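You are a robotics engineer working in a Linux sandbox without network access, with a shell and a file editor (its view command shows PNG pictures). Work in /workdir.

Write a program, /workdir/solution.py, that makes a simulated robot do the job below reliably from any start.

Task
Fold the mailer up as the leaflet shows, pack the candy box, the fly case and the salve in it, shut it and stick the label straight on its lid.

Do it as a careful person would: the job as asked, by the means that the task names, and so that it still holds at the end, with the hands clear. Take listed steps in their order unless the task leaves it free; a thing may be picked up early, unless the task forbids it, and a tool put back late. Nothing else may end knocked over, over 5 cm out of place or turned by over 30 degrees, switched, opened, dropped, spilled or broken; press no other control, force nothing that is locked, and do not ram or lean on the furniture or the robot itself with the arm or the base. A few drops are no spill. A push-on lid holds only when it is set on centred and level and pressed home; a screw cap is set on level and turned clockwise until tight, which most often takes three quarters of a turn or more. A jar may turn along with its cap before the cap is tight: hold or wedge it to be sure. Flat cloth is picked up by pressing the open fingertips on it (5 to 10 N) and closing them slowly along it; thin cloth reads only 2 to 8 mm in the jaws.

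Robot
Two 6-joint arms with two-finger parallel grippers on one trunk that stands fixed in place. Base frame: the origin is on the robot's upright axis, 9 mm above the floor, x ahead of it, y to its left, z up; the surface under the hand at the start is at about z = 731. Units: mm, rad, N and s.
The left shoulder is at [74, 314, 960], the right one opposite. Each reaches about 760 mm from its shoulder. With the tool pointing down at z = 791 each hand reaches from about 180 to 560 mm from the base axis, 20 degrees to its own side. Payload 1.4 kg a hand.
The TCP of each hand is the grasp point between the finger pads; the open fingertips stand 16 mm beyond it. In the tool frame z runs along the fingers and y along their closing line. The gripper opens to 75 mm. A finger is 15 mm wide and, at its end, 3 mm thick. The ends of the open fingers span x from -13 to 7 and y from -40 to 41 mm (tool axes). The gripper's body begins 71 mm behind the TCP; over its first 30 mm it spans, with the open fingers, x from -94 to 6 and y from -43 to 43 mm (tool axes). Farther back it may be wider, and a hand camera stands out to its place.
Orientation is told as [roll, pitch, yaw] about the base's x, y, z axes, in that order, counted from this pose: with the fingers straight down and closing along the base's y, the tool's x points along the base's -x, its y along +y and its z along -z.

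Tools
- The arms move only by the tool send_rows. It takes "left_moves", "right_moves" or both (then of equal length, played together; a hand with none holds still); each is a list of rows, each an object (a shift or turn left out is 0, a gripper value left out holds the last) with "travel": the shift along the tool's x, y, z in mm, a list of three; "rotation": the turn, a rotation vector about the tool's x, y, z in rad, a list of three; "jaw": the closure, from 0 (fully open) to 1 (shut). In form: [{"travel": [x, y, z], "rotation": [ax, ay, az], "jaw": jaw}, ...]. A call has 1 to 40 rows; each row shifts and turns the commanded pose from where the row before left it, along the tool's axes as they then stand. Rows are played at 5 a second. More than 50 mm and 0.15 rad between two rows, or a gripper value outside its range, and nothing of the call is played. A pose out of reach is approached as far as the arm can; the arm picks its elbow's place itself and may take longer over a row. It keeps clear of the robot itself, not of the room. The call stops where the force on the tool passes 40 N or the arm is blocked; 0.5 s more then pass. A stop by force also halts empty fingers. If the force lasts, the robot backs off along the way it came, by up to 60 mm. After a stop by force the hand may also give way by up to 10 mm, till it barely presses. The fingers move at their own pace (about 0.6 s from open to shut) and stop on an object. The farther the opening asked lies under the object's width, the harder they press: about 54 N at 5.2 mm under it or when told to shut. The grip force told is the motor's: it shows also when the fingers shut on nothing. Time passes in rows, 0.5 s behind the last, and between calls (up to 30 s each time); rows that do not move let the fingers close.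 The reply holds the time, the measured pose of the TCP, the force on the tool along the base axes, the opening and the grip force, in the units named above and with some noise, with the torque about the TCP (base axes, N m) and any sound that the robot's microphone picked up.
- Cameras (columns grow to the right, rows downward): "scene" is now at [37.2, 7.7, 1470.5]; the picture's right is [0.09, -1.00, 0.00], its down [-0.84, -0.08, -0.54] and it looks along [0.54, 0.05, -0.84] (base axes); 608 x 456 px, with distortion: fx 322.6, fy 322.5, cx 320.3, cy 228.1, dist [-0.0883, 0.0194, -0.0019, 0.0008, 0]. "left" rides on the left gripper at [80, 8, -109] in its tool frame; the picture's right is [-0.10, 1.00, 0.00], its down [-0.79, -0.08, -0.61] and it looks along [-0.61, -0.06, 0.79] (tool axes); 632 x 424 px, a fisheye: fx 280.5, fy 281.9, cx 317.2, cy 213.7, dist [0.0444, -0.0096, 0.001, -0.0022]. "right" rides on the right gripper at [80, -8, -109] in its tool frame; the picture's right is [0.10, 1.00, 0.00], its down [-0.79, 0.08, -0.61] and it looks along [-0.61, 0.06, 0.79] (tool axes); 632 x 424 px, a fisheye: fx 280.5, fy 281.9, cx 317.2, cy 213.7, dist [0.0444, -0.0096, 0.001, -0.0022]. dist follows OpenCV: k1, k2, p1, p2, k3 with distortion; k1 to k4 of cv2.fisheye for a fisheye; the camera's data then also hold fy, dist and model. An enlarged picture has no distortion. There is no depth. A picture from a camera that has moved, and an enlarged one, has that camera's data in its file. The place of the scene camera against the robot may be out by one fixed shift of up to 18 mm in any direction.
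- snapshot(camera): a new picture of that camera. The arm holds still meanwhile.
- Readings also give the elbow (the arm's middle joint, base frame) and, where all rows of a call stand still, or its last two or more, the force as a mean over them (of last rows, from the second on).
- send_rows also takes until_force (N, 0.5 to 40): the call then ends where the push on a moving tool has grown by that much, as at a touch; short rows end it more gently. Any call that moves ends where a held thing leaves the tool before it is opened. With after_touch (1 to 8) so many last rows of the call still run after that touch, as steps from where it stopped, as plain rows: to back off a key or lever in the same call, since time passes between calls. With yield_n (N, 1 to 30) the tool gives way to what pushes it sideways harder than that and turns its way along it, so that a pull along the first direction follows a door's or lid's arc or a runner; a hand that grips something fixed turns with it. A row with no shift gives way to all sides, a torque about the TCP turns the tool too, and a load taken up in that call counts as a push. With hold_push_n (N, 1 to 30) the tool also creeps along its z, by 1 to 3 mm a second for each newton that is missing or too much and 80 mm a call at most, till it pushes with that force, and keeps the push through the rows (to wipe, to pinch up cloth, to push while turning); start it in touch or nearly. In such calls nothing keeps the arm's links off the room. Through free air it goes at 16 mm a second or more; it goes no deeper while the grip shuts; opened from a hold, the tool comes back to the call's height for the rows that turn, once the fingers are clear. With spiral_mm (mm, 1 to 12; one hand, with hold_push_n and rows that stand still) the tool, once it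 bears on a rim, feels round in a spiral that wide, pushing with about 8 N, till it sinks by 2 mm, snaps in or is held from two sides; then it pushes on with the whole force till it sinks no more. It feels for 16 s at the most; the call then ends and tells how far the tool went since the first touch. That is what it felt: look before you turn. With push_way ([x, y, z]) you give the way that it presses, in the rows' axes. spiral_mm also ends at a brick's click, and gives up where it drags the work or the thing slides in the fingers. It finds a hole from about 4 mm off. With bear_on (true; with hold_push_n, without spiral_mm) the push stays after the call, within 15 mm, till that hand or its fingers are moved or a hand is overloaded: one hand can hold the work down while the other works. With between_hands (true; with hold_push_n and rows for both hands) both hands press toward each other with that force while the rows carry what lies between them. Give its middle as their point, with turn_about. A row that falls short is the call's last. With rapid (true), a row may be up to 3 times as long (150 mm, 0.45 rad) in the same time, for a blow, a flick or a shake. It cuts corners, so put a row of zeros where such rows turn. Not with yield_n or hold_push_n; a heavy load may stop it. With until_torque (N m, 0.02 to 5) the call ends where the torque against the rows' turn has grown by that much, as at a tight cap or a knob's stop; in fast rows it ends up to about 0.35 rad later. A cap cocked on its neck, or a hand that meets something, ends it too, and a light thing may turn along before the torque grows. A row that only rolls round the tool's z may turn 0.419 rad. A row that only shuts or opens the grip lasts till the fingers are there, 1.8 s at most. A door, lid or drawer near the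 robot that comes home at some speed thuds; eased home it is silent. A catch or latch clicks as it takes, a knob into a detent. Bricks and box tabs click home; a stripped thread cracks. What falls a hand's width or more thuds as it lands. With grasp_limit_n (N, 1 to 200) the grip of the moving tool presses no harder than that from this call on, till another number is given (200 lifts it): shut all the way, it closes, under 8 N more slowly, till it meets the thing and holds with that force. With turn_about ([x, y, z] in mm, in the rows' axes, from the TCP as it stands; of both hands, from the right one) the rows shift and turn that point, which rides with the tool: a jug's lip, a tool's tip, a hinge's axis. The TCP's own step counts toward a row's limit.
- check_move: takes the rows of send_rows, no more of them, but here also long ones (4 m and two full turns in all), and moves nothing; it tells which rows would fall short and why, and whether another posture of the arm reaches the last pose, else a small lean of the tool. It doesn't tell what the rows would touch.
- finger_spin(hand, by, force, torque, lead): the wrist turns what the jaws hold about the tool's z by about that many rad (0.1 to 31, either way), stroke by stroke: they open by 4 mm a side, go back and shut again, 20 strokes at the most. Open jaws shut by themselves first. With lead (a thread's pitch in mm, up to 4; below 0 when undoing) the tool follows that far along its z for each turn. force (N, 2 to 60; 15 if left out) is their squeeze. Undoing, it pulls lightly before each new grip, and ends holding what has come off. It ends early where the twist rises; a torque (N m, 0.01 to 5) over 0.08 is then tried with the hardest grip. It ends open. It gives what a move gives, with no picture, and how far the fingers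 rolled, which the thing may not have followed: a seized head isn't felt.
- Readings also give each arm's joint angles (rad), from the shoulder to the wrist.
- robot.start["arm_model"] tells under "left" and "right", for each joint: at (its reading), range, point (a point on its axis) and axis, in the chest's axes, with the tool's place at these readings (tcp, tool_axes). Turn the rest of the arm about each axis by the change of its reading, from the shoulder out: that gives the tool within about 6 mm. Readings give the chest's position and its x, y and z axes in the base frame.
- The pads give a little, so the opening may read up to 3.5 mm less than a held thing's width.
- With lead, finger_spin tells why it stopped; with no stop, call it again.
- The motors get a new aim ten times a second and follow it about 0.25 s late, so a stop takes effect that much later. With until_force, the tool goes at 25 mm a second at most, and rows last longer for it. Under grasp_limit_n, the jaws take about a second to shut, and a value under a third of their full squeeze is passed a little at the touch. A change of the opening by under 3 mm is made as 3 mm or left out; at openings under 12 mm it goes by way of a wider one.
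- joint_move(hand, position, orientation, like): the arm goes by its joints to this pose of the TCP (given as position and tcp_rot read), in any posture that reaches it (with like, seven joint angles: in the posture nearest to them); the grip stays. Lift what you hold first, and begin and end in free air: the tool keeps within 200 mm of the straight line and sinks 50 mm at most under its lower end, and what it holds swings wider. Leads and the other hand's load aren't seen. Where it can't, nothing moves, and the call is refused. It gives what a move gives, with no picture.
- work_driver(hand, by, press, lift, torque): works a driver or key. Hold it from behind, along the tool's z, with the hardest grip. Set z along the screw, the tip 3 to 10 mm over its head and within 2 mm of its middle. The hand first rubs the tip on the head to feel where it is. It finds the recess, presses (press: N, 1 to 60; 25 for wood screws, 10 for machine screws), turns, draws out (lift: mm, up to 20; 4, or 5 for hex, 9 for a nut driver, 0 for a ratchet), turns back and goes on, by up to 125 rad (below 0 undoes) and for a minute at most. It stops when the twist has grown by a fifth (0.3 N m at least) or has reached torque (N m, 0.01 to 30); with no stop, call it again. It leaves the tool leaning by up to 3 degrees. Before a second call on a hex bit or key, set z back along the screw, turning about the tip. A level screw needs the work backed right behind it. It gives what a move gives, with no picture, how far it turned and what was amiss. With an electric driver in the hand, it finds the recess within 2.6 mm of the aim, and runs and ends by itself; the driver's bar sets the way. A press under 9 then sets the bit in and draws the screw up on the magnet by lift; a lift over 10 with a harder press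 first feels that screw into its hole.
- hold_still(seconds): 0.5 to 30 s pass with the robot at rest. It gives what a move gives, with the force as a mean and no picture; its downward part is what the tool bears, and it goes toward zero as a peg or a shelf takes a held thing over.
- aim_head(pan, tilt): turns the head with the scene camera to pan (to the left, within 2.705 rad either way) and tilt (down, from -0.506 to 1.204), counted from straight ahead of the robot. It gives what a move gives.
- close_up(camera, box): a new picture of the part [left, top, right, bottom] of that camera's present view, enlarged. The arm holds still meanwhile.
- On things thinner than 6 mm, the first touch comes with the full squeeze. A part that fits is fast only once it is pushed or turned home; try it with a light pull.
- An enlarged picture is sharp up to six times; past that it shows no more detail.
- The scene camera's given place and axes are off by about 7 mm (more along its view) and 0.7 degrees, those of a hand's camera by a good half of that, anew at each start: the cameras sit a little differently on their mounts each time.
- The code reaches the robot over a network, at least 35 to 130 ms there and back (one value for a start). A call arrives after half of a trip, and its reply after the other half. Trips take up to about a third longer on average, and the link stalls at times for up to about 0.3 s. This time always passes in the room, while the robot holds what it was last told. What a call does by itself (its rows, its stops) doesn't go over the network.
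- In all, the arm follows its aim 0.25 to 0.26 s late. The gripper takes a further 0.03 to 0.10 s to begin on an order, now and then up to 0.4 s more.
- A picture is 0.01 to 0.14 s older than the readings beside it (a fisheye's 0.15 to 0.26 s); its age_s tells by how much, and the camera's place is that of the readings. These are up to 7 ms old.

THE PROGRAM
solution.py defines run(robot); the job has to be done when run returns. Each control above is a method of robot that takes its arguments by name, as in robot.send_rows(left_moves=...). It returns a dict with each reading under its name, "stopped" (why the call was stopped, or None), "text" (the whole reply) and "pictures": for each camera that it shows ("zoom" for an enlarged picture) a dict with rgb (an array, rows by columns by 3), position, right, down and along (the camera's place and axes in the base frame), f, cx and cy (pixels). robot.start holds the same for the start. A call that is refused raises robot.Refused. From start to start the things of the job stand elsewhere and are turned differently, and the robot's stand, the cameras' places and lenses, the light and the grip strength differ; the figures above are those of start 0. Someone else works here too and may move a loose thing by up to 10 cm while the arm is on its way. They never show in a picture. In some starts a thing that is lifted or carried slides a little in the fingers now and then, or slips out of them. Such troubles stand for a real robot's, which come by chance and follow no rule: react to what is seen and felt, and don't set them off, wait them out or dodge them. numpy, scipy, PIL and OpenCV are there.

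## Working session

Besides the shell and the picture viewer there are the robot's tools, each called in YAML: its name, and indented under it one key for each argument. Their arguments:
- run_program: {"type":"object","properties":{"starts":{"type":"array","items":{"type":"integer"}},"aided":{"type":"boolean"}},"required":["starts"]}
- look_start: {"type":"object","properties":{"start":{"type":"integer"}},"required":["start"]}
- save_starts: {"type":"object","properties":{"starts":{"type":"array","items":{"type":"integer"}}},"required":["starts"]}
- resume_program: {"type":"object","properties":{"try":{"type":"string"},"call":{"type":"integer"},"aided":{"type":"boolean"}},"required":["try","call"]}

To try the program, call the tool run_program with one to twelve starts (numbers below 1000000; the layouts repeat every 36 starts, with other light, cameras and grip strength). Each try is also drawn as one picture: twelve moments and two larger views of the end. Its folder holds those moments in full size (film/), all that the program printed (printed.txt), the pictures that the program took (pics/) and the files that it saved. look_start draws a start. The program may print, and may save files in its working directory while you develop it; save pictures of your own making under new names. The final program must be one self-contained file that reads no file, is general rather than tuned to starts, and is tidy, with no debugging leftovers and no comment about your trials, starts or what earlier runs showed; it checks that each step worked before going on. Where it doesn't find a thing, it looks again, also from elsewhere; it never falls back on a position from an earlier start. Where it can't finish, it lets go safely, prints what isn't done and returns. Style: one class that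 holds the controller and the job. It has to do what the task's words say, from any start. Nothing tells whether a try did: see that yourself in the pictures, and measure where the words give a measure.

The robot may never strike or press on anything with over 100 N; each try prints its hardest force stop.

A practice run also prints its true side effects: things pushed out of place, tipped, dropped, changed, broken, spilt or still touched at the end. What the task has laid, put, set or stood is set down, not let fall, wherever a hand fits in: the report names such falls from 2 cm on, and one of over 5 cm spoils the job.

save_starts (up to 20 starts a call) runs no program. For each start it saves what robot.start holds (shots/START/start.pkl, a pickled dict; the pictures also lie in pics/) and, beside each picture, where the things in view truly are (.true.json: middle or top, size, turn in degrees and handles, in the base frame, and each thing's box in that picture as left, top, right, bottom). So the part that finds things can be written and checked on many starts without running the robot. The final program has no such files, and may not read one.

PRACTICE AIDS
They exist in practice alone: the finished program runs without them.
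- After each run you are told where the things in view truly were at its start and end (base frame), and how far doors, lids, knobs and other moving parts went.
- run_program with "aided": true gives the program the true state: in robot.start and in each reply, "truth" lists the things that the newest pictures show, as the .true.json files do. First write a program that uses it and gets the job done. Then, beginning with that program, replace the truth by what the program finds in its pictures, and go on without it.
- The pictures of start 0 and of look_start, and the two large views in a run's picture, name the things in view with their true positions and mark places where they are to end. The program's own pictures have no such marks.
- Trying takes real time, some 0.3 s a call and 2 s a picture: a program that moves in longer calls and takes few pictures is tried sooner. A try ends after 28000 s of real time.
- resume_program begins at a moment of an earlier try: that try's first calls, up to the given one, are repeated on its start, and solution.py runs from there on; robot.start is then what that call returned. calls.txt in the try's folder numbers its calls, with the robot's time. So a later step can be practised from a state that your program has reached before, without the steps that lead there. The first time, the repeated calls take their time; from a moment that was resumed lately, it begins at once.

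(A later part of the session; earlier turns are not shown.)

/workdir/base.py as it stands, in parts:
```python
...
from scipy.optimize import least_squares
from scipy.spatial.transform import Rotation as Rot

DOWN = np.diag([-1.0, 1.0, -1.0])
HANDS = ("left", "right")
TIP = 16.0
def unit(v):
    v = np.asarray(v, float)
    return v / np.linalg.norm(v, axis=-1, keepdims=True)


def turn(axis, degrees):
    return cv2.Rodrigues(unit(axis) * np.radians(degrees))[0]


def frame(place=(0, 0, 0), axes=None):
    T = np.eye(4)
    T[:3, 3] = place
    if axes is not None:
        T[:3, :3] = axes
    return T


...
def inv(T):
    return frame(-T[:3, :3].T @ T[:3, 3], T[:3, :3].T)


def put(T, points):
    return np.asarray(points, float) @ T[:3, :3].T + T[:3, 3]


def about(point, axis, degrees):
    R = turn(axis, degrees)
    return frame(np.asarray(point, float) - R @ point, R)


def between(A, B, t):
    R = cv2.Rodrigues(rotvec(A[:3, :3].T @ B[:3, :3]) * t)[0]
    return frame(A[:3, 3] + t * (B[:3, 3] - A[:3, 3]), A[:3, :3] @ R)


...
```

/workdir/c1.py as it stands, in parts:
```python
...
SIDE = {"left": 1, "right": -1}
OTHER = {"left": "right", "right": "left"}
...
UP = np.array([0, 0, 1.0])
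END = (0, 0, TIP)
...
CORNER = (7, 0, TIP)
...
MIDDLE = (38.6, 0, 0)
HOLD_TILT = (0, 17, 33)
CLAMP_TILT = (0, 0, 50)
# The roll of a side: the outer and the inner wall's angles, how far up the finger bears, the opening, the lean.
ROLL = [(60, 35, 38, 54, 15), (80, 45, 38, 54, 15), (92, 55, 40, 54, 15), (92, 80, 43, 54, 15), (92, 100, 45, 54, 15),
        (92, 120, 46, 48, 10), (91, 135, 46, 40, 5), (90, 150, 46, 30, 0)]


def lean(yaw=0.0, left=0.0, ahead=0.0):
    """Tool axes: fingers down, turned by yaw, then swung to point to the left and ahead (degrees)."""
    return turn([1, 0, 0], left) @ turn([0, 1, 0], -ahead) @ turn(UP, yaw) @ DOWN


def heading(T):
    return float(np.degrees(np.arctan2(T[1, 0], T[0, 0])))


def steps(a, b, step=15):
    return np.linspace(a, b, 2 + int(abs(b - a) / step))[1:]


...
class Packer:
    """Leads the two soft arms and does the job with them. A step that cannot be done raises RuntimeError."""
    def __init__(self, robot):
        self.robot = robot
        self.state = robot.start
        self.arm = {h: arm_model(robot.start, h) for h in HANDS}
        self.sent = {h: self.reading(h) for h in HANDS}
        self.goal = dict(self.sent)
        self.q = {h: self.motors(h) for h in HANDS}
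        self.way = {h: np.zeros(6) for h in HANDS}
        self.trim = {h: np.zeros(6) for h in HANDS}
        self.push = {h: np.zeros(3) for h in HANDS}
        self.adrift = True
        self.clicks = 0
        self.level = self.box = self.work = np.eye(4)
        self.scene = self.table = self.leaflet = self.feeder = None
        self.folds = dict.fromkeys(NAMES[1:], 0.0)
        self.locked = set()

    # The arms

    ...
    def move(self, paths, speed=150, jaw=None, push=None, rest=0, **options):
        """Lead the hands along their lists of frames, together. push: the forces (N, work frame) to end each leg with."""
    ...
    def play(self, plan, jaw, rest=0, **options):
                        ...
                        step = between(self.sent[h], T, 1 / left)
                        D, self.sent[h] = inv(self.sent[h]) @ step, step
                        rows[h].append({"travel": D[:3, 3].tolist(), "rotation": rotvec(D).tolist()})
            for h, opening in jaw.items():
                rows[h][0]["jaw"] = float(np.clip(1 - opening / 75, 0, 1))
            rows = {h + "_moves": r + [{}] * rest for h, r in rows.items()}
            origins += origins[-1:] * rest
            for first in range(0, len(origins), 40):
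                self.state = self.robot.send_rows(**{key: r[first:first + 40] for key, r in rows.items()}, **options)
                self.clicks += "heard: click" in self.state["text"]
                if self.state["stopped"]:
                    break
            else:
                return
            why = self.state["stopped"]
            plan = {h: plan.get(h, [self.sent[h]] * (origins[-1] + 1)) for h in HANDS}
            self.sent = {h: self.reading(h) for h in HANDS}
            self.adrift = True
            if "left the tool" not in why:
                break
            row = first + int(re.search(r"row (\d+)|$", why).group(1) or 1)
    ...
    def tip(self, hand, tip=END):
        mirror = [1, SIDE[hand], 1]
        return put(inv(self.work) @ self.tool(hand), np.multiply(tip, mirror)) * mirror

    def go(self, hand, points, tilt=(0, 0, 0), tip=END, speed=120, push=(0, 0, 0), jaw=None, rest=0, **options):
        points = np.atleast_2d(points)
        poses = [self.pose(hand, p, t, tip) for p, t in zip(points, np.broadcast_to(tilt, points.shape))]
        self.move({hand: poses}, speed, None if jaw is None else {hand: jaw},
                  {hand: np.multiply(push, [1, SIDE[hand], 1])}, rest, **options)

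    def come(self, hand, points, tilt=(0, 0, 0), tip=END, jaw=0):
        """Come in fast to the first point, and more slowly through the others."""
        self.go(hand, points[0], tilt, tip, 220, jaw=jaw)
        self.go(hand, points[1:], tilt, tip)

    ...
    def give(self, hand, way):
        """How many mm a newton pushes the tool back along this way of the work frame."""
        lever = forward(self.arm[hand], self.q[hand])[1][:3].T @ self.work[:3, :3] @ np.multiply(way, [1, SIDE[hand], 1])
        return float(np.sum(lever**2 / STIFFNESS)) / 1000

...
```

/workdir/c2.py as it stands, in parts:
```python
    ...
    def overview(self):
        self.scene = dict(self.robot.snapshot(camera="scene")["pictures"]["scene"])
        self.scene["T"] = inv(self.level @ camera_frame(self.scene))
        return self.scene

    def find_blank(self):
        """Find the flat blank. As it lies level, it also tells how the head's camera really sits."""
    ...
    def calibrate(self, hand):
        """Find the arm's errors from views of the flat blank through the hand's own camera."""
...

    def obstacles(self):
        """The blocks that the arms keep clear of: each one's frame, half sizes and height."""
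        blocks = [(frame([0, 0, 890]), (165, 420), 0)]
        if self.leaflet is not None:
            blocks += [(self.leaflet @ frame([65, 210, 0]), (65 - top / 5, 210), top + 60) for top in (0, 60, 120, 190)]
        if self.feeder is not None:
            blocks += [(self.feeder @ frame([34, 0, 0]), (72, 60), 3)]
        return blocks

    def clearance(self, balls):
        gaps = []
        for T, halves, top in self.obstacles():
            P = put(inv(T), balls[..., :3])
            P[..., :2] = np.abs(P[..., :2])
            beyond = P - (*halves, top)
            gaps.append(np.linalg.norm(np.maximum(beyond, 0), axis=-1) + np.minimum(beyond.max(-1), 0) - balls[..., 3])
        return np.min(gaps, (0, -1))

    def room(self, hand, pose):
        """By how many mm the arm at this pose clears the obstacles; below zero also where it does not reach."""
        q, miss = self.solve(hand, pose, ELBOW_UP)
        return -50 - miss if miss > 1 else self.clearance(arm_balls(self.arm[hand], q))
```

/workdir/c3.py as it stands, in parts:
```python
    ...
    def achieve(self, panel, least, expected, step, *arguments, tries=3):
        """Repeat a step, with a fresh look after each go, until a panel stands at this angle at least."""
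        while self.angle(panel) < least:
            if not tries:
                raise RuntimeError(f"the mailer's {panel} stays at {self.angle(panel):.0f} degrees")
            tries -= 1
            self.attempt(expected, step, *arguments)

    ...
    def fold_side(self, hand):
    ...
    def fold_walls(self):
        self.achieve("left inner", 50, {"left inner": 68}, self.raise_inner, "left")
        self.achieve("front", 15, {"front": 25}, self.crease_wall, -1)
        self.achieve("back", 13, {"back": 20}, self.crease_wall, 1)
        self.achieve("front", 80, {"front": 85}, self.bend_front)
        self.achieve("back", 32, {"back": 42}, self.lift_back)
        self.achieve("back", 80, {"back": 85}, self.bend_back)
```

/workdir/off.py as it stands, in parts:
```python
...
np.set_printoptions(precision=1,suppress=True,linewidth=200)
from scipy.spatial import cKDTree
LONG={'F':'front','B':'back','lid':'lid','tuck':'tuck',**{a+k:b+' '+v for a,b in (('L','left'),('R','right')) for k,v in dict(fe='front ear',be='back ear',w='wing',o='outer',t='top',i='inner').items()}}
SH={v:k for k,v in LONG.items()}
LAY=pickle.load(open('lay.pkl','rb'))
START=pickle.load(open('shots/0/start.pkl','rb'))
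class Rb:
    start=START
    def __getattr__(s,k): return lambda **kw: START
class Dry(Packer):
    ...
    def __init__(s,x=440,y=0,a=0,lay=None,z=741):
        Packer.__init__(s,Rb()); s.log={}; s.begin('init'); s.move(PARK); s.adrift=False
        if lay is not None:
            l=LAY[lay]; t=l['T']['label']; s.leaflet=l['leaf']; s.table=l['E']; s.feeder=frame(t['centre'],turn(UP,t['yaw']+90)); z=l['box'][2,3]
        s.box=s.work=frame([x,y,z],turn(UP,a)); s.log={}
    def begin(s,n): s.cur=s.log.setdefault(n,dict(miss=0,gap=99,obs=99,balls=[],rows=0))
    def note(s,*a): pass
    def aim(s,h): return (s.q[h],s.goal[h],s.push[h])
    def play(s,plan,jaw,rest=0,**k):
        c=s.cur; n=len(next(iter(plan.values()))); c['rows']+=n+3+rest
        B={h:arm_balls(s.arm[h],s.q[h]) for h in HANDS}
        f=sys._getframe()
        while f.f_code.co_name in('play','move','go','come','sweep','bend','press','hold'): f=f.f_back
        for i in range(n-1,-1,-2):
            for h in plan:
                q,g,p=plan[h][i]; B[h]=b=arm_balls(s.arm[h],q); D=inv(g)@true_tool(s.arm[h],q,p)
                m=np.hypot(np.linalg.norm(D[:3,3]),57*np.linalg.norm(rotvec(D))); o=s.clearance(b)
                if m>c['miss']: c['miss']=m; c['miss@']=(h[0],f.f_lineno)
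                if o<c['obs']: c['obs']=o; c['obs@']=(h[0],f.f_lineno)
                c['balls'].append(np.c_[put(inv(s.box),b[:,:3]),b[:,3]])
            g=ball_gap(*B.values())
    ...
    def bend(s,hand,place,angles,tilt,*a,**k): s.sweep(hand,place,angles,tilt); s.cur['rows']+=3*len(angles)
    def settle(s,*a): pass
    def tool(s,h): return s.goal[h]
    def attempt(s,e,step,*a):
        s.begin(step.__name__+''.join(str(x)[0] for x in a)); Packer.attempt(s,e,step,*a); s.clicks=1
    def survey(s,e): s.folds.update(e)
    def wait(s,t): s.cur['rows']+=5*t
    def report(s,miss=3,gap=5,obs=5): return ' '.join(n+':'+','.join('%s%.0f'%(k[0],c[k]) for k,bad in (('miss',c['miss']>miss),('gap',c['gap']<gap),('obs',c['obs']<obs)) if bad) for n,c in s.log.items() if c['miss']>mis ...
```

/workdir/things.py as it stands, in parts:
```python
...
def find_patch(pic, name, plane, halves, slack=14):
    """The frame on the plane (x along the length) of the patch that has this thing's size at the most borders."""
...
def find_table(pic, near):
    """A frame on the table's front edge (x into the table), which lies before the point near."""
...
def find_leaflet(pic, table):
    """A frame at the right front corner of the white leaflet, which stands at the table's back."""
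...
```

```bash
cd /workdir && python3 - <<'EOF'
s=open('c1.py').read()
s=s.replace('''

def lean(''','''# The room that the card and the hands take up round the mailer, as balls: first, for its right side, and at last.
ROOM_FLAT = np.vstack([np.c_[RIM[::6], np.zeros(len(RIM[::6]))], [(20, 270, 100, 37), (-60, 300, 100, 40), (50, 200, 60, 30),
                                                                  (80, 180, 60, 35), (220, -195, 60, 20), (-150, -190, 60, 20)]])
ROOM_RIGHT = np.array([(-100, -266, 60, 20), (-60, -255, 60, 20), (-10, -240, 60, 25), (50, -266, 60, 20),
                       (55, 95, 0, 0), (65, 130, 120, 0), (-80, 170, 100, 40)])
ROOM_LAST = np.array([(x, s * y, z, r) for s in (1, -1) for x, y, z, r in ((55, 95, 0, 0), (70, 240, 90, 30), (60, 290, 150, 40))])
# The things to pack: the width across the grip, and where each is to lie in the mailer.
GOODS = {"candy box": (48, (3, -26, 1.5)), "salve": (49, (3, 43, 1.5)), "fly case": (36, (3, 0, 18.5))}


def lean(''',1)
s=s.replace('''                self.state = self.robot.send_rows(**{key: r[first:first + 40] for key, r in rows.items()}, **options)
''','''                try:
                    self.state = self.robot.send_rows(**{key: r[first:first + 40] for key, r in rows.items()}, **options)
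                except self.robot.Refused as refusal:
                    self.state = {**self.state, "stopped": str(refusal), "text": ""}
''')
open('c1.py','w').write(s)
s=open('c2.py').read()
s=s.replace('''    def obstacles(self):''','''    def hand_view(self, hand):
        pic = dict(self.robot.snapshot(camera=hand)["pictures"][hand])
        pic["T"] = inv(self.tool(hand) @ self.arm[hand]["mount"])
        return pic

    def patch_near(self, pic, name, point, half, lift=0.0, slack=14):
        return find_patch(pic, name, frame([*point[:2], self.box[2, 3] + PATCHES[name][1] + lift]), (half, half), slack)

    def find(self, name):
        """Where a thing lies on the table: as the head sees it, or else as a hand does from above its side of the table."""
        hand = "right" if name == "label" else "left"
        middle = put(inv(self.table), self.leaflet[:3, 3])[1] + (-430 if name == "label" else 70)
        area = self.table @ frame([200, middle, PATCHES[name][1]]), (260, 260 if name == "label" else 400)
        rough = find_patch(self.overview(), name, *area, 20)
        found = None if rough is None else self.patch_near(self.look(rough[:3, 3], 80), name, rough[:3, 3], 80)
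        for x, y in ((230, 400), (330, 500), (380, 280), (330, 100)):
            if found is not None:
                break
            self.move({hand: frame([x, SIDE[hand] * y, 1000], DOWN)}, 220, {hand: 75}, rest=1)
            found = find_patch(self.hand_view(hand), name, *area)
        if found is None:
            raise RuntimeError(f"the {name} is not to be seen")
        return found

    def obstacles(self):''')
open('c2.py','w').write(s)
EOF
cat > c4.py <<'EOF'

    # Making room

    def drawbacks(self, places, room):
        """How badly each of these frames of the mailer suits work that needs this room."""
        balls = np.array([np.c_[put(T, room[:, :3]), room[:, 3]] for T in places])
        centres = np.array([T[:3, 3] for T in places])
        stretch = np.max([np.linalg.norm((centres - self.arm[h]["point"][0])[:, :2], axis=1) for h in HANDS], 0)
        lacks = [25 - self.clearance(balls), 105 - put(inv(self.table), centres)[:, 0],
                 0.7 * (435 - centres[:, 0]), 0.3 * (stretch - 475), [1.5 * abs(heading(T)) for T in places]]
        return np.linalg.norm(np.maximum(lacks, 0), axis=0)

    def best_place(self, room):
        places = [frame([x, y, self.box[2, 3]], turn(UP, a))
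                  for x in range(380, 521, 8) for y in range(-200, 241, 8) for a in (-10, -5, 0, 5)]
        return places[np.argmin(self.drawbacks(places, room))]

    def slide(self, goal):
        """One stroke of two fingertips that takes the flat blank toward a frame."""
        before, start = self.box, put(self.box, MIDDLE)
        shift, angle = put(goal, MIDDLE) - start, np.clip(heading(inv(before) @ goal), -50, 50)
        self.work = frame(start)

        def spot(h, t, z=1.5):
            return t * shift + turn(UP, (t - 0.5) * angle) @ [0, 95 * SIDE[h], z]

        def poses(places):
            return {h: [self.pose(h, spot(h, t, z) * [1, SIDE[h], 1], (50, 25, 12)) for t, z in places] for h in HANDS}
        self.move(poses([(0, 120), (0, 8)]), 200, dict.fromkeys(HANDS, 0))
        self.move(poses([(0, 1.5)]), 20, push=dict.fromkeys(HANDS, -4 * UP))
        times = np.r_[0.01, np.linspace(0, 1, 7)[1:]]
        self.move(poses([(t, 1.5) for t in times]), 60,
                  push={h: [3 * unit(spot(h, t + 0.01) - spot(h, t)) - 4 * UP for t in times] for h in HANDS})
        self.move(poses([(1, 4), (1, 60)]), 150)
        self.box = frame(shift) @ about(start, UP, angle) @ before

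    def place_blank(self):
        """Turn the blank where there is room for that, and slide it to where both hands can work on it."""
        goal = self.best_place(ROOM_FLAT)
        route, start = [goal], put(self.box, MIDDLE)
        if abs(heading(inv(self.box) @ goal)) > 40:
            spots = start + np.mgrid[-120:121:10, -120:121:10, :1].reshape(3, -1).T
            gaps = self.clearance(np.c_[spots, np.full(len(spots), 230)][:, None], plate=False)
            lacks = [15 - gaps, 150 - put(inv(self.table), spots)[:, 0], 350 - spots[:, 0], 0.1 * np.linalg.norm(spots - start, axis=1)]
            spot = spots[np.linalg.norm(np.maximum(lacks, 0), axis=0).argmin()]
            route = [frame(spot, T[:3, :3]) @ inv(frame(MIDDLE)) for T in (self.box, goal)] + route
        middles = [T @ frame(MIDDLE) for T in [self.box] + route]
        swept = np.vstack([put(between(A, B, t), RIM[::4] - MIDDLE) for A, B in zip(middles, middles[1:]) for t in steps(0, 1, 0.05)])
        for name in GOODS:
            for _ in range(3):
                thing = self.find(name)
                if np.abs(put(inv(thing), swept)[:, :2] / (np.array(PATCHES[name][0]) / 2 + 15)).max(1).min() > 1:
                    break
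                self.attempt({}, self.drag, name, thing, swept)
        for stop in route:
            for _ in range(6):
                if np.linalg.norm(put(stop, RIM) - put(self.box, RIM), axis=1).max() > 18:
                    self.attempt({}, self.slide, stop)
        if self.drawbacks([self.box], ROOM_FLAT)[0] > self.drawbacks([goal], ROOM_FLAT)[0] + 30:
            raise RuntimeError("the blank does not slide to its place")

    def shift(self, goal):
        """Take the mailer by its finished left side and slide it to a frame."""
        tilt = (0, 0, 30)
        self.come("left", [(-30, 110, 130), (-10, 90, 75), (-5, 90, 40)], tilt, jaw=40)
        self.go("left", (-5, 90, 40), tilt, jaw=0, rest=3)
        self.box = self.work = goal
        self.go("left", (-5, 90, 40), tilt, speed=60)
        self.go("left", (-5, 90, 40), tilt, jaw=35, rest=2)

    def place_box(self, room):
        goal = self.best_place(room)
        for _ in range(2):
            if np.subtract(*self.drawbacks([self.box, goal], room)) > 10:
                self.attempt({}, self.shift, goal)

    def drag(self, name, thing, taken):
        """Drag a thing with a fingertip to the nearest handy spot that is clear of the other things and of these points."""
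        start, others = thing[:3, 3], [self.find(other)[:3, 3] for other in GOODS if other != name and other not in self.packed]
        spots = start + np.mgrid[-240:241:12, -240:241:12, :1].reshape(3, -1).T
        spots = spots[np.linalg.norm(spots - start, axis=1) > 25]
        on_table, from_leaflet = put(inv(self.table), spots), put(inv(self.leaflet), spots)
        reach = np.linalg.norm((spots - self.arm["left"]["point"][0])[:, :2], axis=1)
        lacks = [70 - on_table[:, 0], from_leaflet[:, 0] + 90, from_leaflet[:, 1] - 340, 0.5 * (310 - spots[:, 0]),
                 0.5 * (reach - 430), 80 - cKDTree(taken).query(spots)[0], 0.1 * np.linalg.norm(spots - start, axis=1)]
        lacks += [0.5 * (gap - np.linalg.norm(start + t * (spots - start) - other, axis=1))
                  for other in others for t, gap in ((0.35, 70), (0.7, 70), (1, 105))]
        shift = spots[np.linalg.norm(np.maximum(lacks, 0), axis=0).argmin()] - start
        self.work = frame([*start[:2], self.box[2, 3] + 15.5])
        tilts = [(yaw, inward, ahead) for yaw in (0, 50, 100, 140) for inward in (0, -20, 20) for ahead in (0, -20, 20, 35)]
        tilt = max(tilts, key=lambda t: min(30, *(self.room("left", self.pose("left", p, t)) for p in (0 * UP, shift))) - np.abs(t).sum() / 50)
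        self.come("left", [110 * UP, 8 * UP], tilt)
        self.go("left", 0 * UP, tilt, speed=20, push=-3.5 * UP)
        self.go("left", [0.02 * shift, shift], tilt, speed=60, push=2 * unit(shift) - 3.5 * UP)
        self.go("left", [shift + 4 * UP, shift + 60 * UP], tilt)

    # Packing

    def grip_on(self, name, thing):
        """The left hand's best grip across a thing that lies on the table, or None if there is no room for one."""
        foot = frame([*thing[:2, 3], self.box[2, 3] - 1.5], thing[:3, :3])
        grips = [foot @ frame(axes=turn(UP, a)) @ GRIP for a in range(0, 360, 30 if name == "salve" else 180)]
        grips.sort(key=lambda G: abs(heading(G @ frame(axes=DOWN)) + 40))
        return next((G for G in grips if min(self.room("left", frame(z * UP) @ G) for z in (0, 80)) > 12), None)

    def pack(self, name, thing):
        """Pick a thing up, after a last look from close by, and set it down in the mailer."""
        width, place = GOODS[name]
        for _ in range(3):
            self.move({"left": frame(80 * UP) @ self.grip_on(name, thing)}, 200, {"left": 75}, rest=1)
            before, thing = thing, self.patch_near(self.hand_view("left"), name, thing[:3, 3], 160)
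            if thing is None or self.grip_on(name, thing) is None:
                return
            self.note('hand sees', name, (thing - before)[:2, 3], round(heading(thing) - heading(before)))
            if np.linalg.norm((thing - before)[:3, 3]) < 15:
                break
        grip = self.grip_on(name, frame(thing[:3, 3], (before if name == "salve" else thing)[:3, :3]))
        self.move({"left": frame(25 * UP) @ grip}, 120, {"left": width + 24})
        self.settle("left")
        self.move({"left": grip}, 50)
        self.move({}, jaw={"left": 0}, rest=4, grasp_limit_n=12)
        rest = self.box @ frame(place + 0.13 * width * UP, turn(UP, -90) @ turn([1, 0, 0], 15)) @ GRIP

        def above(*offsets):
            return [frame(self.box[:3, :3] @ offset) @ rest for offset in offsets]
        for path in ([frame(45 * UP) @ grip], above((-35, 165 - place[1], 85 - place[2]), (-22, 0, 80 - place[2]), (-4, 0, 20))):
            if abs(self.opening("left") - width) > 8:
                self.move({"left": self.goal["left"] if self.opening("left") < 8 else grip}, 100)
                return self.move({}, jaw={"left": 75}, rest=3, grasp_limit_n=200)
            self.move({"left": path}, 150)
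        self.settle("left")
        self.move({"left": rest}, 40, push={"left": -UP})
        self.move({}, jaw={"left": width + 12}, rest=3, grasp_limit_n=200)
        self.move({"left": above((-18, 0, 70), (-50, 60, 120))}, 150)

    def pack_all(self):
        for name, (_, place) in GOODS.items():
            for _ in range(6):
                thing = self.find(name)
                if self.grip_on(name, thing) is None:
                    self.attempt({}, self.drag, name, thing, put(self.box, RIM[RIM_PANEL == 0] * 2))
                    continue
                self.attempt({}, self.pack, name, thing)
                seen = self.patch_near(self.look(self.box[:3, 3], 90), name, self.box[:3, 3], 100, place[2] + 1.5, 20)
                if seen is not None and np.all(np.abs(put(inv(self.box), seen[:3, 3])[:2]) < (30, 60)):
                    self.packed.append(name)
                    break
            else:
                raise RuntimeError(f"the {name} does not get into the mailer")

    # Shutting

    def clamp(self, hand):
        """Hold the mailer down by a side."""
        self.come(hand, [(-40, 150, 120), (-30, 92, 75), (-18, 90, 43)], CLAMP_TILT, jaw=40)
        self.go(hand, (-18, 90, 43), CLAMP_TILT, jaw=0, rest=3)
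        self.go(hand, (-18, 90, 43), CLAMP_TILT, push=-14 * UP)

    def unclamp(self, hand):
        self.go(hand, (-18, 90, 43), CLAMP_TILT)
        self.go(hand, (-18, 90, 43), CLAMP_TILT, jaw=30, rest=2)
        self.go(hand, [(-30, 92, 75), (-45, 170, 130)], [CLAMP_TILT, (0, 0, 30)])

    def fold_wing(self, hand):
        def arc(e):
            c, s = np.cos(np.radians(e)), np.sin(np.radians(e))
            return np.array([55 - 35 * s + 5 * c, 82.2 + 35 * c + 8 * s, 108])

        def tilt(e):
            return 90, 50, np.interp(e, [0, 60], [5, 20])
        self.clamp(OTHER[hand])
        self.come(hand, [(20, 180, 150), (78, 160, 140), (75, 117, 108)], tilt(0))
        self.bend(hand, arc, [0, 20, 40, 60], tilt, 1, 5)
        self.bend(hand, arc, steps(60, 158, 24), tilt, 1.5, 4)
        self.wait(6)
        self.go(hand, [(15, 55, 110), (-6, 80, 112), (-10, 150, 150)], tilt(150))
        self.unclamp(OTHER[hand])

    def fold_tuck(self):
        """Start the tuck flap's crease in a pinch, then push it on with the upper finger."""
        tilt = (90, 50, 0)

        def swung(t, point, tip=CORNER):
            return self.box @ about([56, 0, 158], [0, -1, 0], t) @ inv(self.box) @ self.pose("right", point, tilt, tip)

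        def pushed(t, jaw):
            touch = put(swung(t, (57.5, 35, 196)), CORNER)
            return frame(touch, swung(64, UP)[:3, :3]) @ frame([-7, jaw / 2, -TIP])
        self.clamp("left")
        self.come("right", [(0, 130, 230), (56, 75, 236), (56, 35, 196)], tilt, CORNER, 50)
        self.move({}, jaw={"right": 0}, rest=3)
        self.move({"right": [swung(t, (56, 35, 196)) for t in steps(0, 64)]}, 100, rest=5)
        for t, jaw, force in ((75, 16, 6), (90, 28, 7), (104, 38, 7)):
            self.move({"right": pushed(t, jaw)}, 70, {"right": jaw}, {"right": turn([0, -1, 0], t + 3) @ [-force, 0, 0]})
        self.wait(2)
        self.move({"right": [pushed(t, 38) for t in (80, 55)]}, 100)
        self.move({"right": self.goal["right"] @ frame(-45 * UP)}, 100)
        self.unclamp("left")

    def crease_lid(self):
        """Bear down on the lid's top fold with the fingers' edge, which starts the lid's own crease."""
        def fold(a):
            return put(about([52, 0, 58], [0, -1, 0], a), (54, 5, 159))

        def tilt(a):
            return 0, 5, np.interp(a, [0, 30], [52, 56])
        edge = (7, 0, -2)
        self.come("right", [fold(0) + (-20, 30, 70), fold(0) + (8, 0, 25)], tilt(0), edge)
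        for a, push in ((0, (0, 0, -3)), (9, (-1.7, 0, -6)), (20, (-1, 0, -5)), (32, (-0.4, 0, -4.2)), (41, (0, 0, -3.6))):
            self.go("right", fold(a), tilt(a), edge, 40, push)
        self.go("right", [fold(25), fold(10) + 10 * UP, (50, 90, 200)], [tilt(30), tilt(0), (30, 25, 25)], edge)

    def shut_lid(self):
        """One fingertip on the lid and one on the tuck flap steer the flap in; the right hand backs the mailer."""
        back = (90, 52, 0)

        def fork(a, t, push, backing=0.0, up=0.0, speed=70):
            lid = about([52, 0, 58], [0, -1, 0], a)
            near = put(lid @ about([52, 0, 157.5], [0, -1, 0], t), (54, 12, 197.5))
            ahead, _, rise = (put(lid, (54, 12, 138)) - near) * (1, 1, 2**0.5)
            jaw = np.hypot(ahead, rise)
            pose = self.pose("left", near + up * UP, (90 + np.degrees(np.arctan2(rise, ahead)), 45, 0), (7, -jaw / 2, TIP))
            self.move({"left": pose}, speed, {"left": jaw}, {"left": push, "right": (-backing, 0, 0)})
            return near[0] - self.tip("left", (7, -jaw / 2, TIP))[0]
        lid, tuck = self.folds["lid"] + self.folds["back"] - 90, self.folds["tuck"]
        self.come("right", [(20, 170, 150), (70, 130, 130), (72, 110, 70)], back)
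        self.go("left", (-40, 110, 220), (60, 35, 10), speed=220)
        fork(lid, tuck, 0 * UP, up=25, speed=120)
        self.settle("left")
        for a, t, push in ((lid + 3, tuck, (0, 0, -0.5)), (36, 68, (0, 0, -1.5)), (47, 75, (1, 0, -2))):
            fork(max(a, lid), max(t, tuck), push)
        self.go("right", (68, -8, 42), back)
        self.go("right", (60, -8, 42), back, speed=30)
        force = 1.8
        for a, t in ((50, 87), (50, 98), (51, 108), (54, 112), (66, 110)):
            lag = fork(a, t, (force, 0, -2), max(0, force - 1.2)) + max(self.tip("right")[0] - 62, 0)
            force = np.clip(force + 0.8 * lag / sum(self.give(h, (1, 0, 0)) for h in HANDS), 0, 5)
        far = (7, 22, TIP)
        self.move({"left": self.pose("left", (-20, -10, 78), (105, 45, 0), far), "right": self.pose("right", (75, 30, 60), back)},
                  60, {"left": 44}, {"left": -4 * UP})
        self.go("right", [(65, 50, 110), (30, 190, 140)], back)
        self.go("left", (-28, 0, 60), (85, 35, 0), far, 40, -8 * UP)
        self.wait(10 if self.tip("left", far)[2] < 68 else 0.5)
        self.go("left", [(-28, 0, 68), (-30, 30, 100), (-30, 200, 140)], (85, 35, 0), far)

    def shut(self):
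        for hand in HANDS:
            self.achieve(hand + " wing", 82, {hand + " wing": 93}, self.fold_wing, hand)
        self.achieve("tuck", 52, {"tuck": 65}, self.fold_tuck)
        self.locked.update(["left wing", "right wing"])
        self.achieve("lid", 10, {"lid": 18}, self.crease_lid)
        self.achieve("lid", 84, {"lid": 90, "tuck": 90}, self.shut_lid)

    # The label

    def label_grip(self, hand, swing, label, forth=0.0, up=0.0, ahead=55):
        """The pinch on the near end of a label that lies in this frame, the fingers swung inward from along it."""
        s = SIDE[hand]
        spot = (-22 - abs(swing) / 18, s * swing / 6, 0)
        return (label @ frame(spot, turn(UP, -s * swing)) @ frame([forth, 0, up], lean(-s * 90, 0, ahead)) @ frame(-TIP * UP))

    def stick_label(self):
        """Peel the label off its feeder, lay it on the lid from its far end on, and let go once it is pinned."""
        target = self.box @ frame((0, -20, 60))

        def ease(choice):
            poses = [self.label_grip(*choice, label, *where) for label, where in
                     ((self.feeder, (-35, 8)), (self.feeder, (0, 6)), (self.feeder, (20, 85)), (target, (12, 60)), (target, (-40, 6, 68)))]
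            return min(25, *(self.room(choice[0], pose) for pose in poses)) - abs(choice[1]) / 8 - 3 * (choice[0] == "left")
        hand, swing = max(((h, a) for h in HANDS for a in range(-30, 91, 15)), key=ease)
        self.note('label by', hand, swing, ease((hand, swing)))
        other, s = OTHER[hand], SIDE[hand]

        def grip(label, *where):
            return self.label_grip(hand, swing, label, *where)
        self.move({hand: grip(self.feeder, -40, 80)}, 200, {hand: 30})
        self.move({hand: grip(self.feeder, -33, 7)}, 120)
        self.settle(hand)
        self.move({hand: grip(self.feeder, 0, 6)}, 50)
        self.settle(hand)
        self.move({}, jaw={hand: 0}, rest=3)
        self.move({hand: [grip(self.feeder @ frame(peel)) for peel in ((4, 0, 22), (17, 0, 45), (22, 0, 85))]}, 30)
        if self.opening(hand) < 0.15:
            self.note('no label?')
        corners = [(37.5, y, 0) for y in (-30, 30)]
        length = put(inv(grip(np.eye(4), 0, 0, 90)), corners)[:, 2].max() - TIP + 4

        def sloping(slope, ahead, more=0.0):
            return grip(target, length * (1 - np.cos(np.radians(slope))) - 4, length * np.sin(np.radians(slope)) + more, ahead)
        self.move({hand: sloping(35, 55, 45)}, 120)
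        self.work = target
        self.go(other, (10, 80, 50), (90, 55, 5), speed=200, jaw=0)
        self.move({hand: sloping(35, 55, 8)}, 50)
        self.settle(hand)
        self.move({hand: [sloping(*way) for way in ((35, 55), (25, 60), (14, 65), (5, 68))]}, 30)
        self.dab(other, 15, 0)
        lower = frame([0, 10 * s, 0])
        self.move({hand: grip(target, -4, 5, 68) @ lower}, 30, {hand: 20}, rest=2)
        self.move({hand: [grip(target, -24, 4, 68) @ lower, grip(target, -42, 6, 65) @ lower]}, 20)
        self.move({hand: grip(target, -40, 60, 45)}, 120)
        self.go(other, [(15, 0, 8), (5, 60, 60)], DAB_TILT, CORNER)

    def dab(self, hand, x, y):
        self.go(hand, [(x, y + 5, 22), (x, y, 8)], DAB_TILT, CORNER, jaw=0)
        self.go(hand, (x, y, -2), DAB_TILT, CORNER, 30, -6 * UP, rest=3)

    def smooth_label(self, label):
        self.work = frame(label[:3, 3], self.box[:3, :3])
        self.go("left", (0, 60, 70), DAB_TILT, CORNER, 220)
        for x, y in ((0, 0), (-27, 0), (-28, 20), (0, 21), (28, 20), (28, -20), (0, -21), (-28, -20)):
            self.dab("left", x, y)
            self.go("left", (x, y, 12), DAB_TILT, CORNER, 60)

    def label_on_lid(self):
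        top = put(self.box, 60 * UP)
        return self.patch_near(self.look(top, 90), "label", top, 130, -13.5)

    def label(self):
        for _ in range(3):
            self.feeder = self.find("label")
            self.attempt({}, self.stick_label)
            label = self.label_on_lid()
            if label is not None:
                break
        else:
            raise RuntimeError("the label does not get onto the lid")
        self.attempt({}, self.smooth_label, label)

    # The whole job

    def prepare(self):
        self.find_blank()
        self.table = find_table(self.scene, put(self.box, MIDDLE))
        self.leaflet = find_leaflet(self.scene, self.table)
        for hand in HANDS:
            if not any(self.calibrate(hand) for _ in range(3)):
                raise RuntimeError(f"the {hand} hand's camera does not make out the blank")
        self.feeder = self.find("label")
        self.place_blank()

    def fold_up(self):
        self.fold_walls()
        self.fold_side("left")
        self.place_box(ROOM_RIGHT)
        self.fold_side("right")
        self.place_box(ROOM_LAST)
EOF
python3 - <<'EOF'
s=open('c1.py').read()
s=s.replace("CLAMP_TILT = (0, 0, 50)\n","CLAMP_TILT = (0, 0, 50)\nDAB_TILT = (90, 45, 5)\nGRIP = frame([-4, 0, 3], turn([0, 1, 0], -10) @ DOWN) @ frame([-7, 0, -TIP])\n").replace("        self.locked = set()\n","        self.locked = set()\n        self.packed = []\n")
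open('c1.py','w').write(s)
s=open('c2.py').read()
s=s.replace("def clearance(self, balls):","def clearance(self, balls, plate=True):").replace("in self.obstacles():","in self.obstacles()[not plate:]:")
open('c2.py','w').write(s)
s=open('base.py').read()
s=s.replace("from scipy.spatial.transform","from scipy.spatial import cKDTree\nfrom scipy.spatial.transform")
open('base.py','w').write(s)
s=open('off.py').read()
s=s.replace("    start=START\n","    start=START; Refused=KeyError\n").replace("s.log={}; s.begin('init')","s.log={}; s.lay=lay; s.begin('init')")
s=s.replace("    def note(s,*a): pass\n","""    def note(s,*a):
        if a[0]=='label by': s.lab='%s%d:%.0f'%(a[1][0],*a[2:])
    def find(s,n):
        t=LAY[s.lay]['T'][n]; return s.__dict__.setdefault('moved',{}).get(n,frame(t['centre'],turn(UP,t['yaw']+90*(n=='label'))))
    def drag(s,n,thing,taken):
        Packer.drag(s,n,thing,taken); s.moved[n]=frame(put(s.goal['left'],END)-68*UP,thing[:3,:3])
    def look(s,*a): return None
    def hand_view(s,h): return 1
    def patch_near(s,pic,n,p,*a): return s.find(n) if pic else frame(p)
    def pack(s,n,t): s.w=GOODS[n][0]; Packer.pack(s,n,t)
    def opening(s,h): return s.__dict__.get('w',1)
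    def place_box(s,room): Packer.place_box(s,room); s.where(room)
    def where(s,room): print('(%.0f,%.0f,%.0f|%.0f)'%(*s.box[:2,3],heading(s.box),s.drawbacks([s.box],room)[0]),end='')
""").replace("''.join(str(x)[0] for x in a)","''.join(str(x)[0] for x in a if not isinstance(x,np.ndarray))")
open('off.py','w').write(s)
EOF
cat > all.py <<'EOF'
exec(open('off.py').read())
for s in map(int,sys.argv[1:]):
    j=Dry(lay=s); j.box=LAY[s]['box']; print(s,end=' ')
    try:
        j.place_blank(); j.where(ROOM_FLAT); j.fold_up(); j.pack_all(); j.shut(); j.label()
    except RuntimeError as e: print(e,end=' ')
    print('',*[n for n in j.log if 'drag' in n],j.__dict__.get('lab'),j.report(5,5,5),'%.0fs'%sum(c['rows']/5 for c in j.log.values()))
EOF
export OMP_NUM_THREADS=1; time (python3 all.py $(seq 0 17) > /tmp/o1 2>&1 & python3 all.py $(seq 18 35) > /tmp/o2 2>&1; wait); cat /tmp/o1 /tmp/o2
```

```text
0 (428,32,-0|8)(436,104,-5|26)(436,104,-5|25) dragf r0:-1 shut_lid:m14 stick_label:o-1 1042s
1 (412,-24,-5|28)(428,56,5|14)(420,-8,5|16) dragf l75:-14 raise_innerl:o-16 fold_earl1:o1 nudge_wallsl:o-10 stick_label:o-1 1047s
2 (428,48,0|11)(428,96,0|21)(436,0,0|2) dragf l75:-29 stick_label:m5,o-15 1052s
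3 (428,32,-0|14)(420,-32,-5|15)(412,-64,-10|25) r-15:-3 raise_innerl:o-8 nudge_wallsl:o-9 fold_earr1:o-8 shut_lid:o-0 stick_label:g-5,o-1 1044s
4 (428,24,-10|27)(428,-64,-5|16)(436,104,5|25) dragc r-15:-3 slide:o-1 crease_wall-:o5 crease_wall1:o1 lift_back:o-3 raise_innerr:o-10 fold_earr1:o-49 pull_sider:o-18 roll_sider:o-0 stick_label:g-5,o-1 1052s
5 (436,8,-0|3)(428,72,-5|17)(428,72,-5|17) drags r-15:-3 shut_lid:m9 stick_label:g-14,o-1 1091s
6 (460,-8,-5|12)(460,-8,-5|12)(460,-8,-5|12) drags dragf dragc r0:-1 stick_label:g3,o-1 1059s
7 (420,168,5|38)(436,0,0|2)(436,0,0|2) r0:-1 crease_wall1:o3 lift_back:m11,o4 bend_back:m7 stick_label:o-1 1038s
8 (420,64,5|19)(420,-88,-5|21)(420,72,5|24) dragc r-15:-3 raise_innerl:o3 nudge_wallsl:o-8 raise_innerr:o-27 fold_earr1:o-56 fold_earr-:o-2 pull_sider:o-28 roll_sider:o-17 crease_topr:o-19 seat_tabr:o-17 press_topr:o-1 fold_wingl:o-10 shut_lid:o-3 stick_label:g-5,o-1 1055s
9 (436,0,0|2)(436,40,5|12)(436,40,5|12) r-15:-3 stick_label:g-5,o-1 1027s
10 (420,-8,0|21)(428,88,0|19)(420,64,5|22) dragc dragf r-15:-3 raise_innerl:o-9 nudge_wallsl:o-15 fold_wingl:o-8 shut_lid:o-6 stick_label:g-5,o-1 1067s
11 (476,-40,-0|20)(476,-40,-0|19)(476,-40,-0|19) dragc r-30:-5 stick_label:g-36,o-1 1035s
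12 (428,-72,-5|17)(436,0,0|2)(436,0,0|2) dragc r-30:-61 slide:o-14 stick_label:m14,g-38,o-58 1086s
13 (420,112,5|27)(436,0,0|2)(436,0,0|2) dragc r-15:-3 crease_wall1:o0 stick_label:g-5,o-1 1044s
14 (436,-0,0|2)(436,0,-5|8)(436,0,-5|22) dragc dragf r0:-1 stick_label:o-1 1045s
15 (436,24,-0|8)(436,24,-0|7)(436,24,-0|12) dragf r-15:-3 stick_label:g-5,o-1 1029s
16 (428,-40,-0|10)(428,-40,-0|9)(428,-40,-0|9) dragc r-15:-3 stick_label:g-5,o-1 1030s
17 (436,0,0|2)(436,0,0|11)(436,0,0|2) dragc drags r-15:-3 stick_label:g-5,o-1 1040s
18 (428,-48,-5|14)(436,24,0|7)(436,24,0|6) r-30:-57 slide:m18 stick_label:g-41,o-51 1080s
19 (428,-16,-0|6)(428,-16,-0|6)(428,-16,-0|6) drags r-15:-3 stick_label:g-5,o-1 1031s
20 (420,64,5|25)(428,-96,0|21)(428,-96,0|23) dragc drags r-30:-5 raise_innerl:o-11 crease_wall-:o5 crease_wall1:o-2 fold_earl1:o-6 nudge_wallsl:o-9 raise_innerr:o-36 fold_earr1:o-48 fold_earr-:o-58 pull_sider:o-28 roll_sider:o-31 crease_topr:o-25 seat_tabr:o-33 press_topr:o-21 packc:o-9 fold_wingl:o-26 shut_lid:o-14 stick_label:g-18,o-1 1109s
21 (444,16,5|32)(444,16,5|10)(444,16,5|10) drags r-15:-3 lift_back:o-2 stick_label:g-6,o-1 1033s
22 (428,-40,-5|17)(428,48,-5|13)(436,0,5|8) dragc dragf l60:-57 slide:o-14 raise_innerl:o-5 nudge_wallsl:o-9 stick_label:o-46 1108s
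23 (444,0,0|6)(444,0,0|6)(444,0,0|6) dragc r-30:-5 stick_label:g-39,o-1 1029s
24 (428,-24,-0|8)(428,-24,-0|7)(428,-24,-0|7) dragf r-15:-3 slide:o0 stick_label:g-5,o-1 1081s
25 (436,0,-0|2)(428,-8,-5|10)(428,48,0|11) drags dragc r-15:-3 stick_label:g-5,o-1 1056s
26 (412,144,0|33)(428,-40,0|9)(476,0,5|15) r0:-1 raise_innerl:o-21 crease_wall1:o3 fold_earl1:o-2 nudge_wallsl:o-9 raise_innerr:o-30 fold_earr1:o-59 fold_earr-:o-36 pull_sider:o-20 roll_sider:o-41 crease_topr:o-26 seat_tabr:o-41 press_topr:o-22 packc:o-9 fold_wingl:o-21 shut_lid:o-17 stick_label:o-1 1056s
27 (404,-72,0|28)(436,0,0|2)(436,0,0|2) dragc drags dragf r0:-2 crease_wall-:o2 crease_wall1:o2 stick_label:o-1 1066s
28 (436,72,5|24)(428,-88,-5|21)(452,-32,5|15) r-15:-3 slide:o-16 nudge_wallsl:o-13 raise_innerr:o-37 fold_earr1:o-58 fold_earr-:o-42 pull_sider:o-30 roll_sider:o-36 crease_topr:o-26 seat_tabr:o-41 press_topr:o-22 fold_wingl:o-0 shut_lid:o-2 stick_label:g-12,o-1 1096s
29 (436,32,-0|8)(436,32,-0|9)(436,32,-0|18) dragf r-15:-3 shut_lid:o3 stick_label:g-5,o-1 1028s
30 (444,-24,-5|21)(428,64,0|14)(428,64,0|14) dragc dragf r0:-1 crease_wall-:o-0 crease_wall1:o-5 lift_back:o-10 nudge_wallsl:o-1 stick_label:o-1 1049s
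31 (412,-56,5|33)(436,24,0|7)(436,24,0|6) dragc drags r0:-3 slide:o-7 crease_wall-:o-3 crease_wall1:o-5 stick_label:o-1 1051s
32 (420,48,-5|18)(428,-64,0|14)(412,-56,-10|27) dragc r-15:-3 raise_innerr:o-9 fold_earr1:o-50 pull_sider:o-17 roll_sider:o0 shut_lid:o-32 stick_label:g-5,o-1 1078s
33 (452,-8,-0|34)(452,-8,-0|11)(420,-56,5|17) dragc dragf r-15:-3 raise_innerl:o-16 crease_wall1:o-0 lift_back:o-30 fold_earl1:o-28 nudge_wallsl:o-17 raise_innerr:o-9 fold_earr1:o-9 shut_lid:o-26 stick_label:g-5,o-1 1054s
34 (420,120,5|27)(436,0,0|2)(436,0,0|2) drags dragc r-15:-3 crease_wall1:o-0 stick_label:g-5,o-1 1055s
35 (436,16,-0|6)(428,96,0|20)(428,96,0|20) dragc r0:-1 shut_lid:m7 stick_label:o-1 1037s
real	3m11.471s
user	6m7.310s
sys	0m2.978s
```

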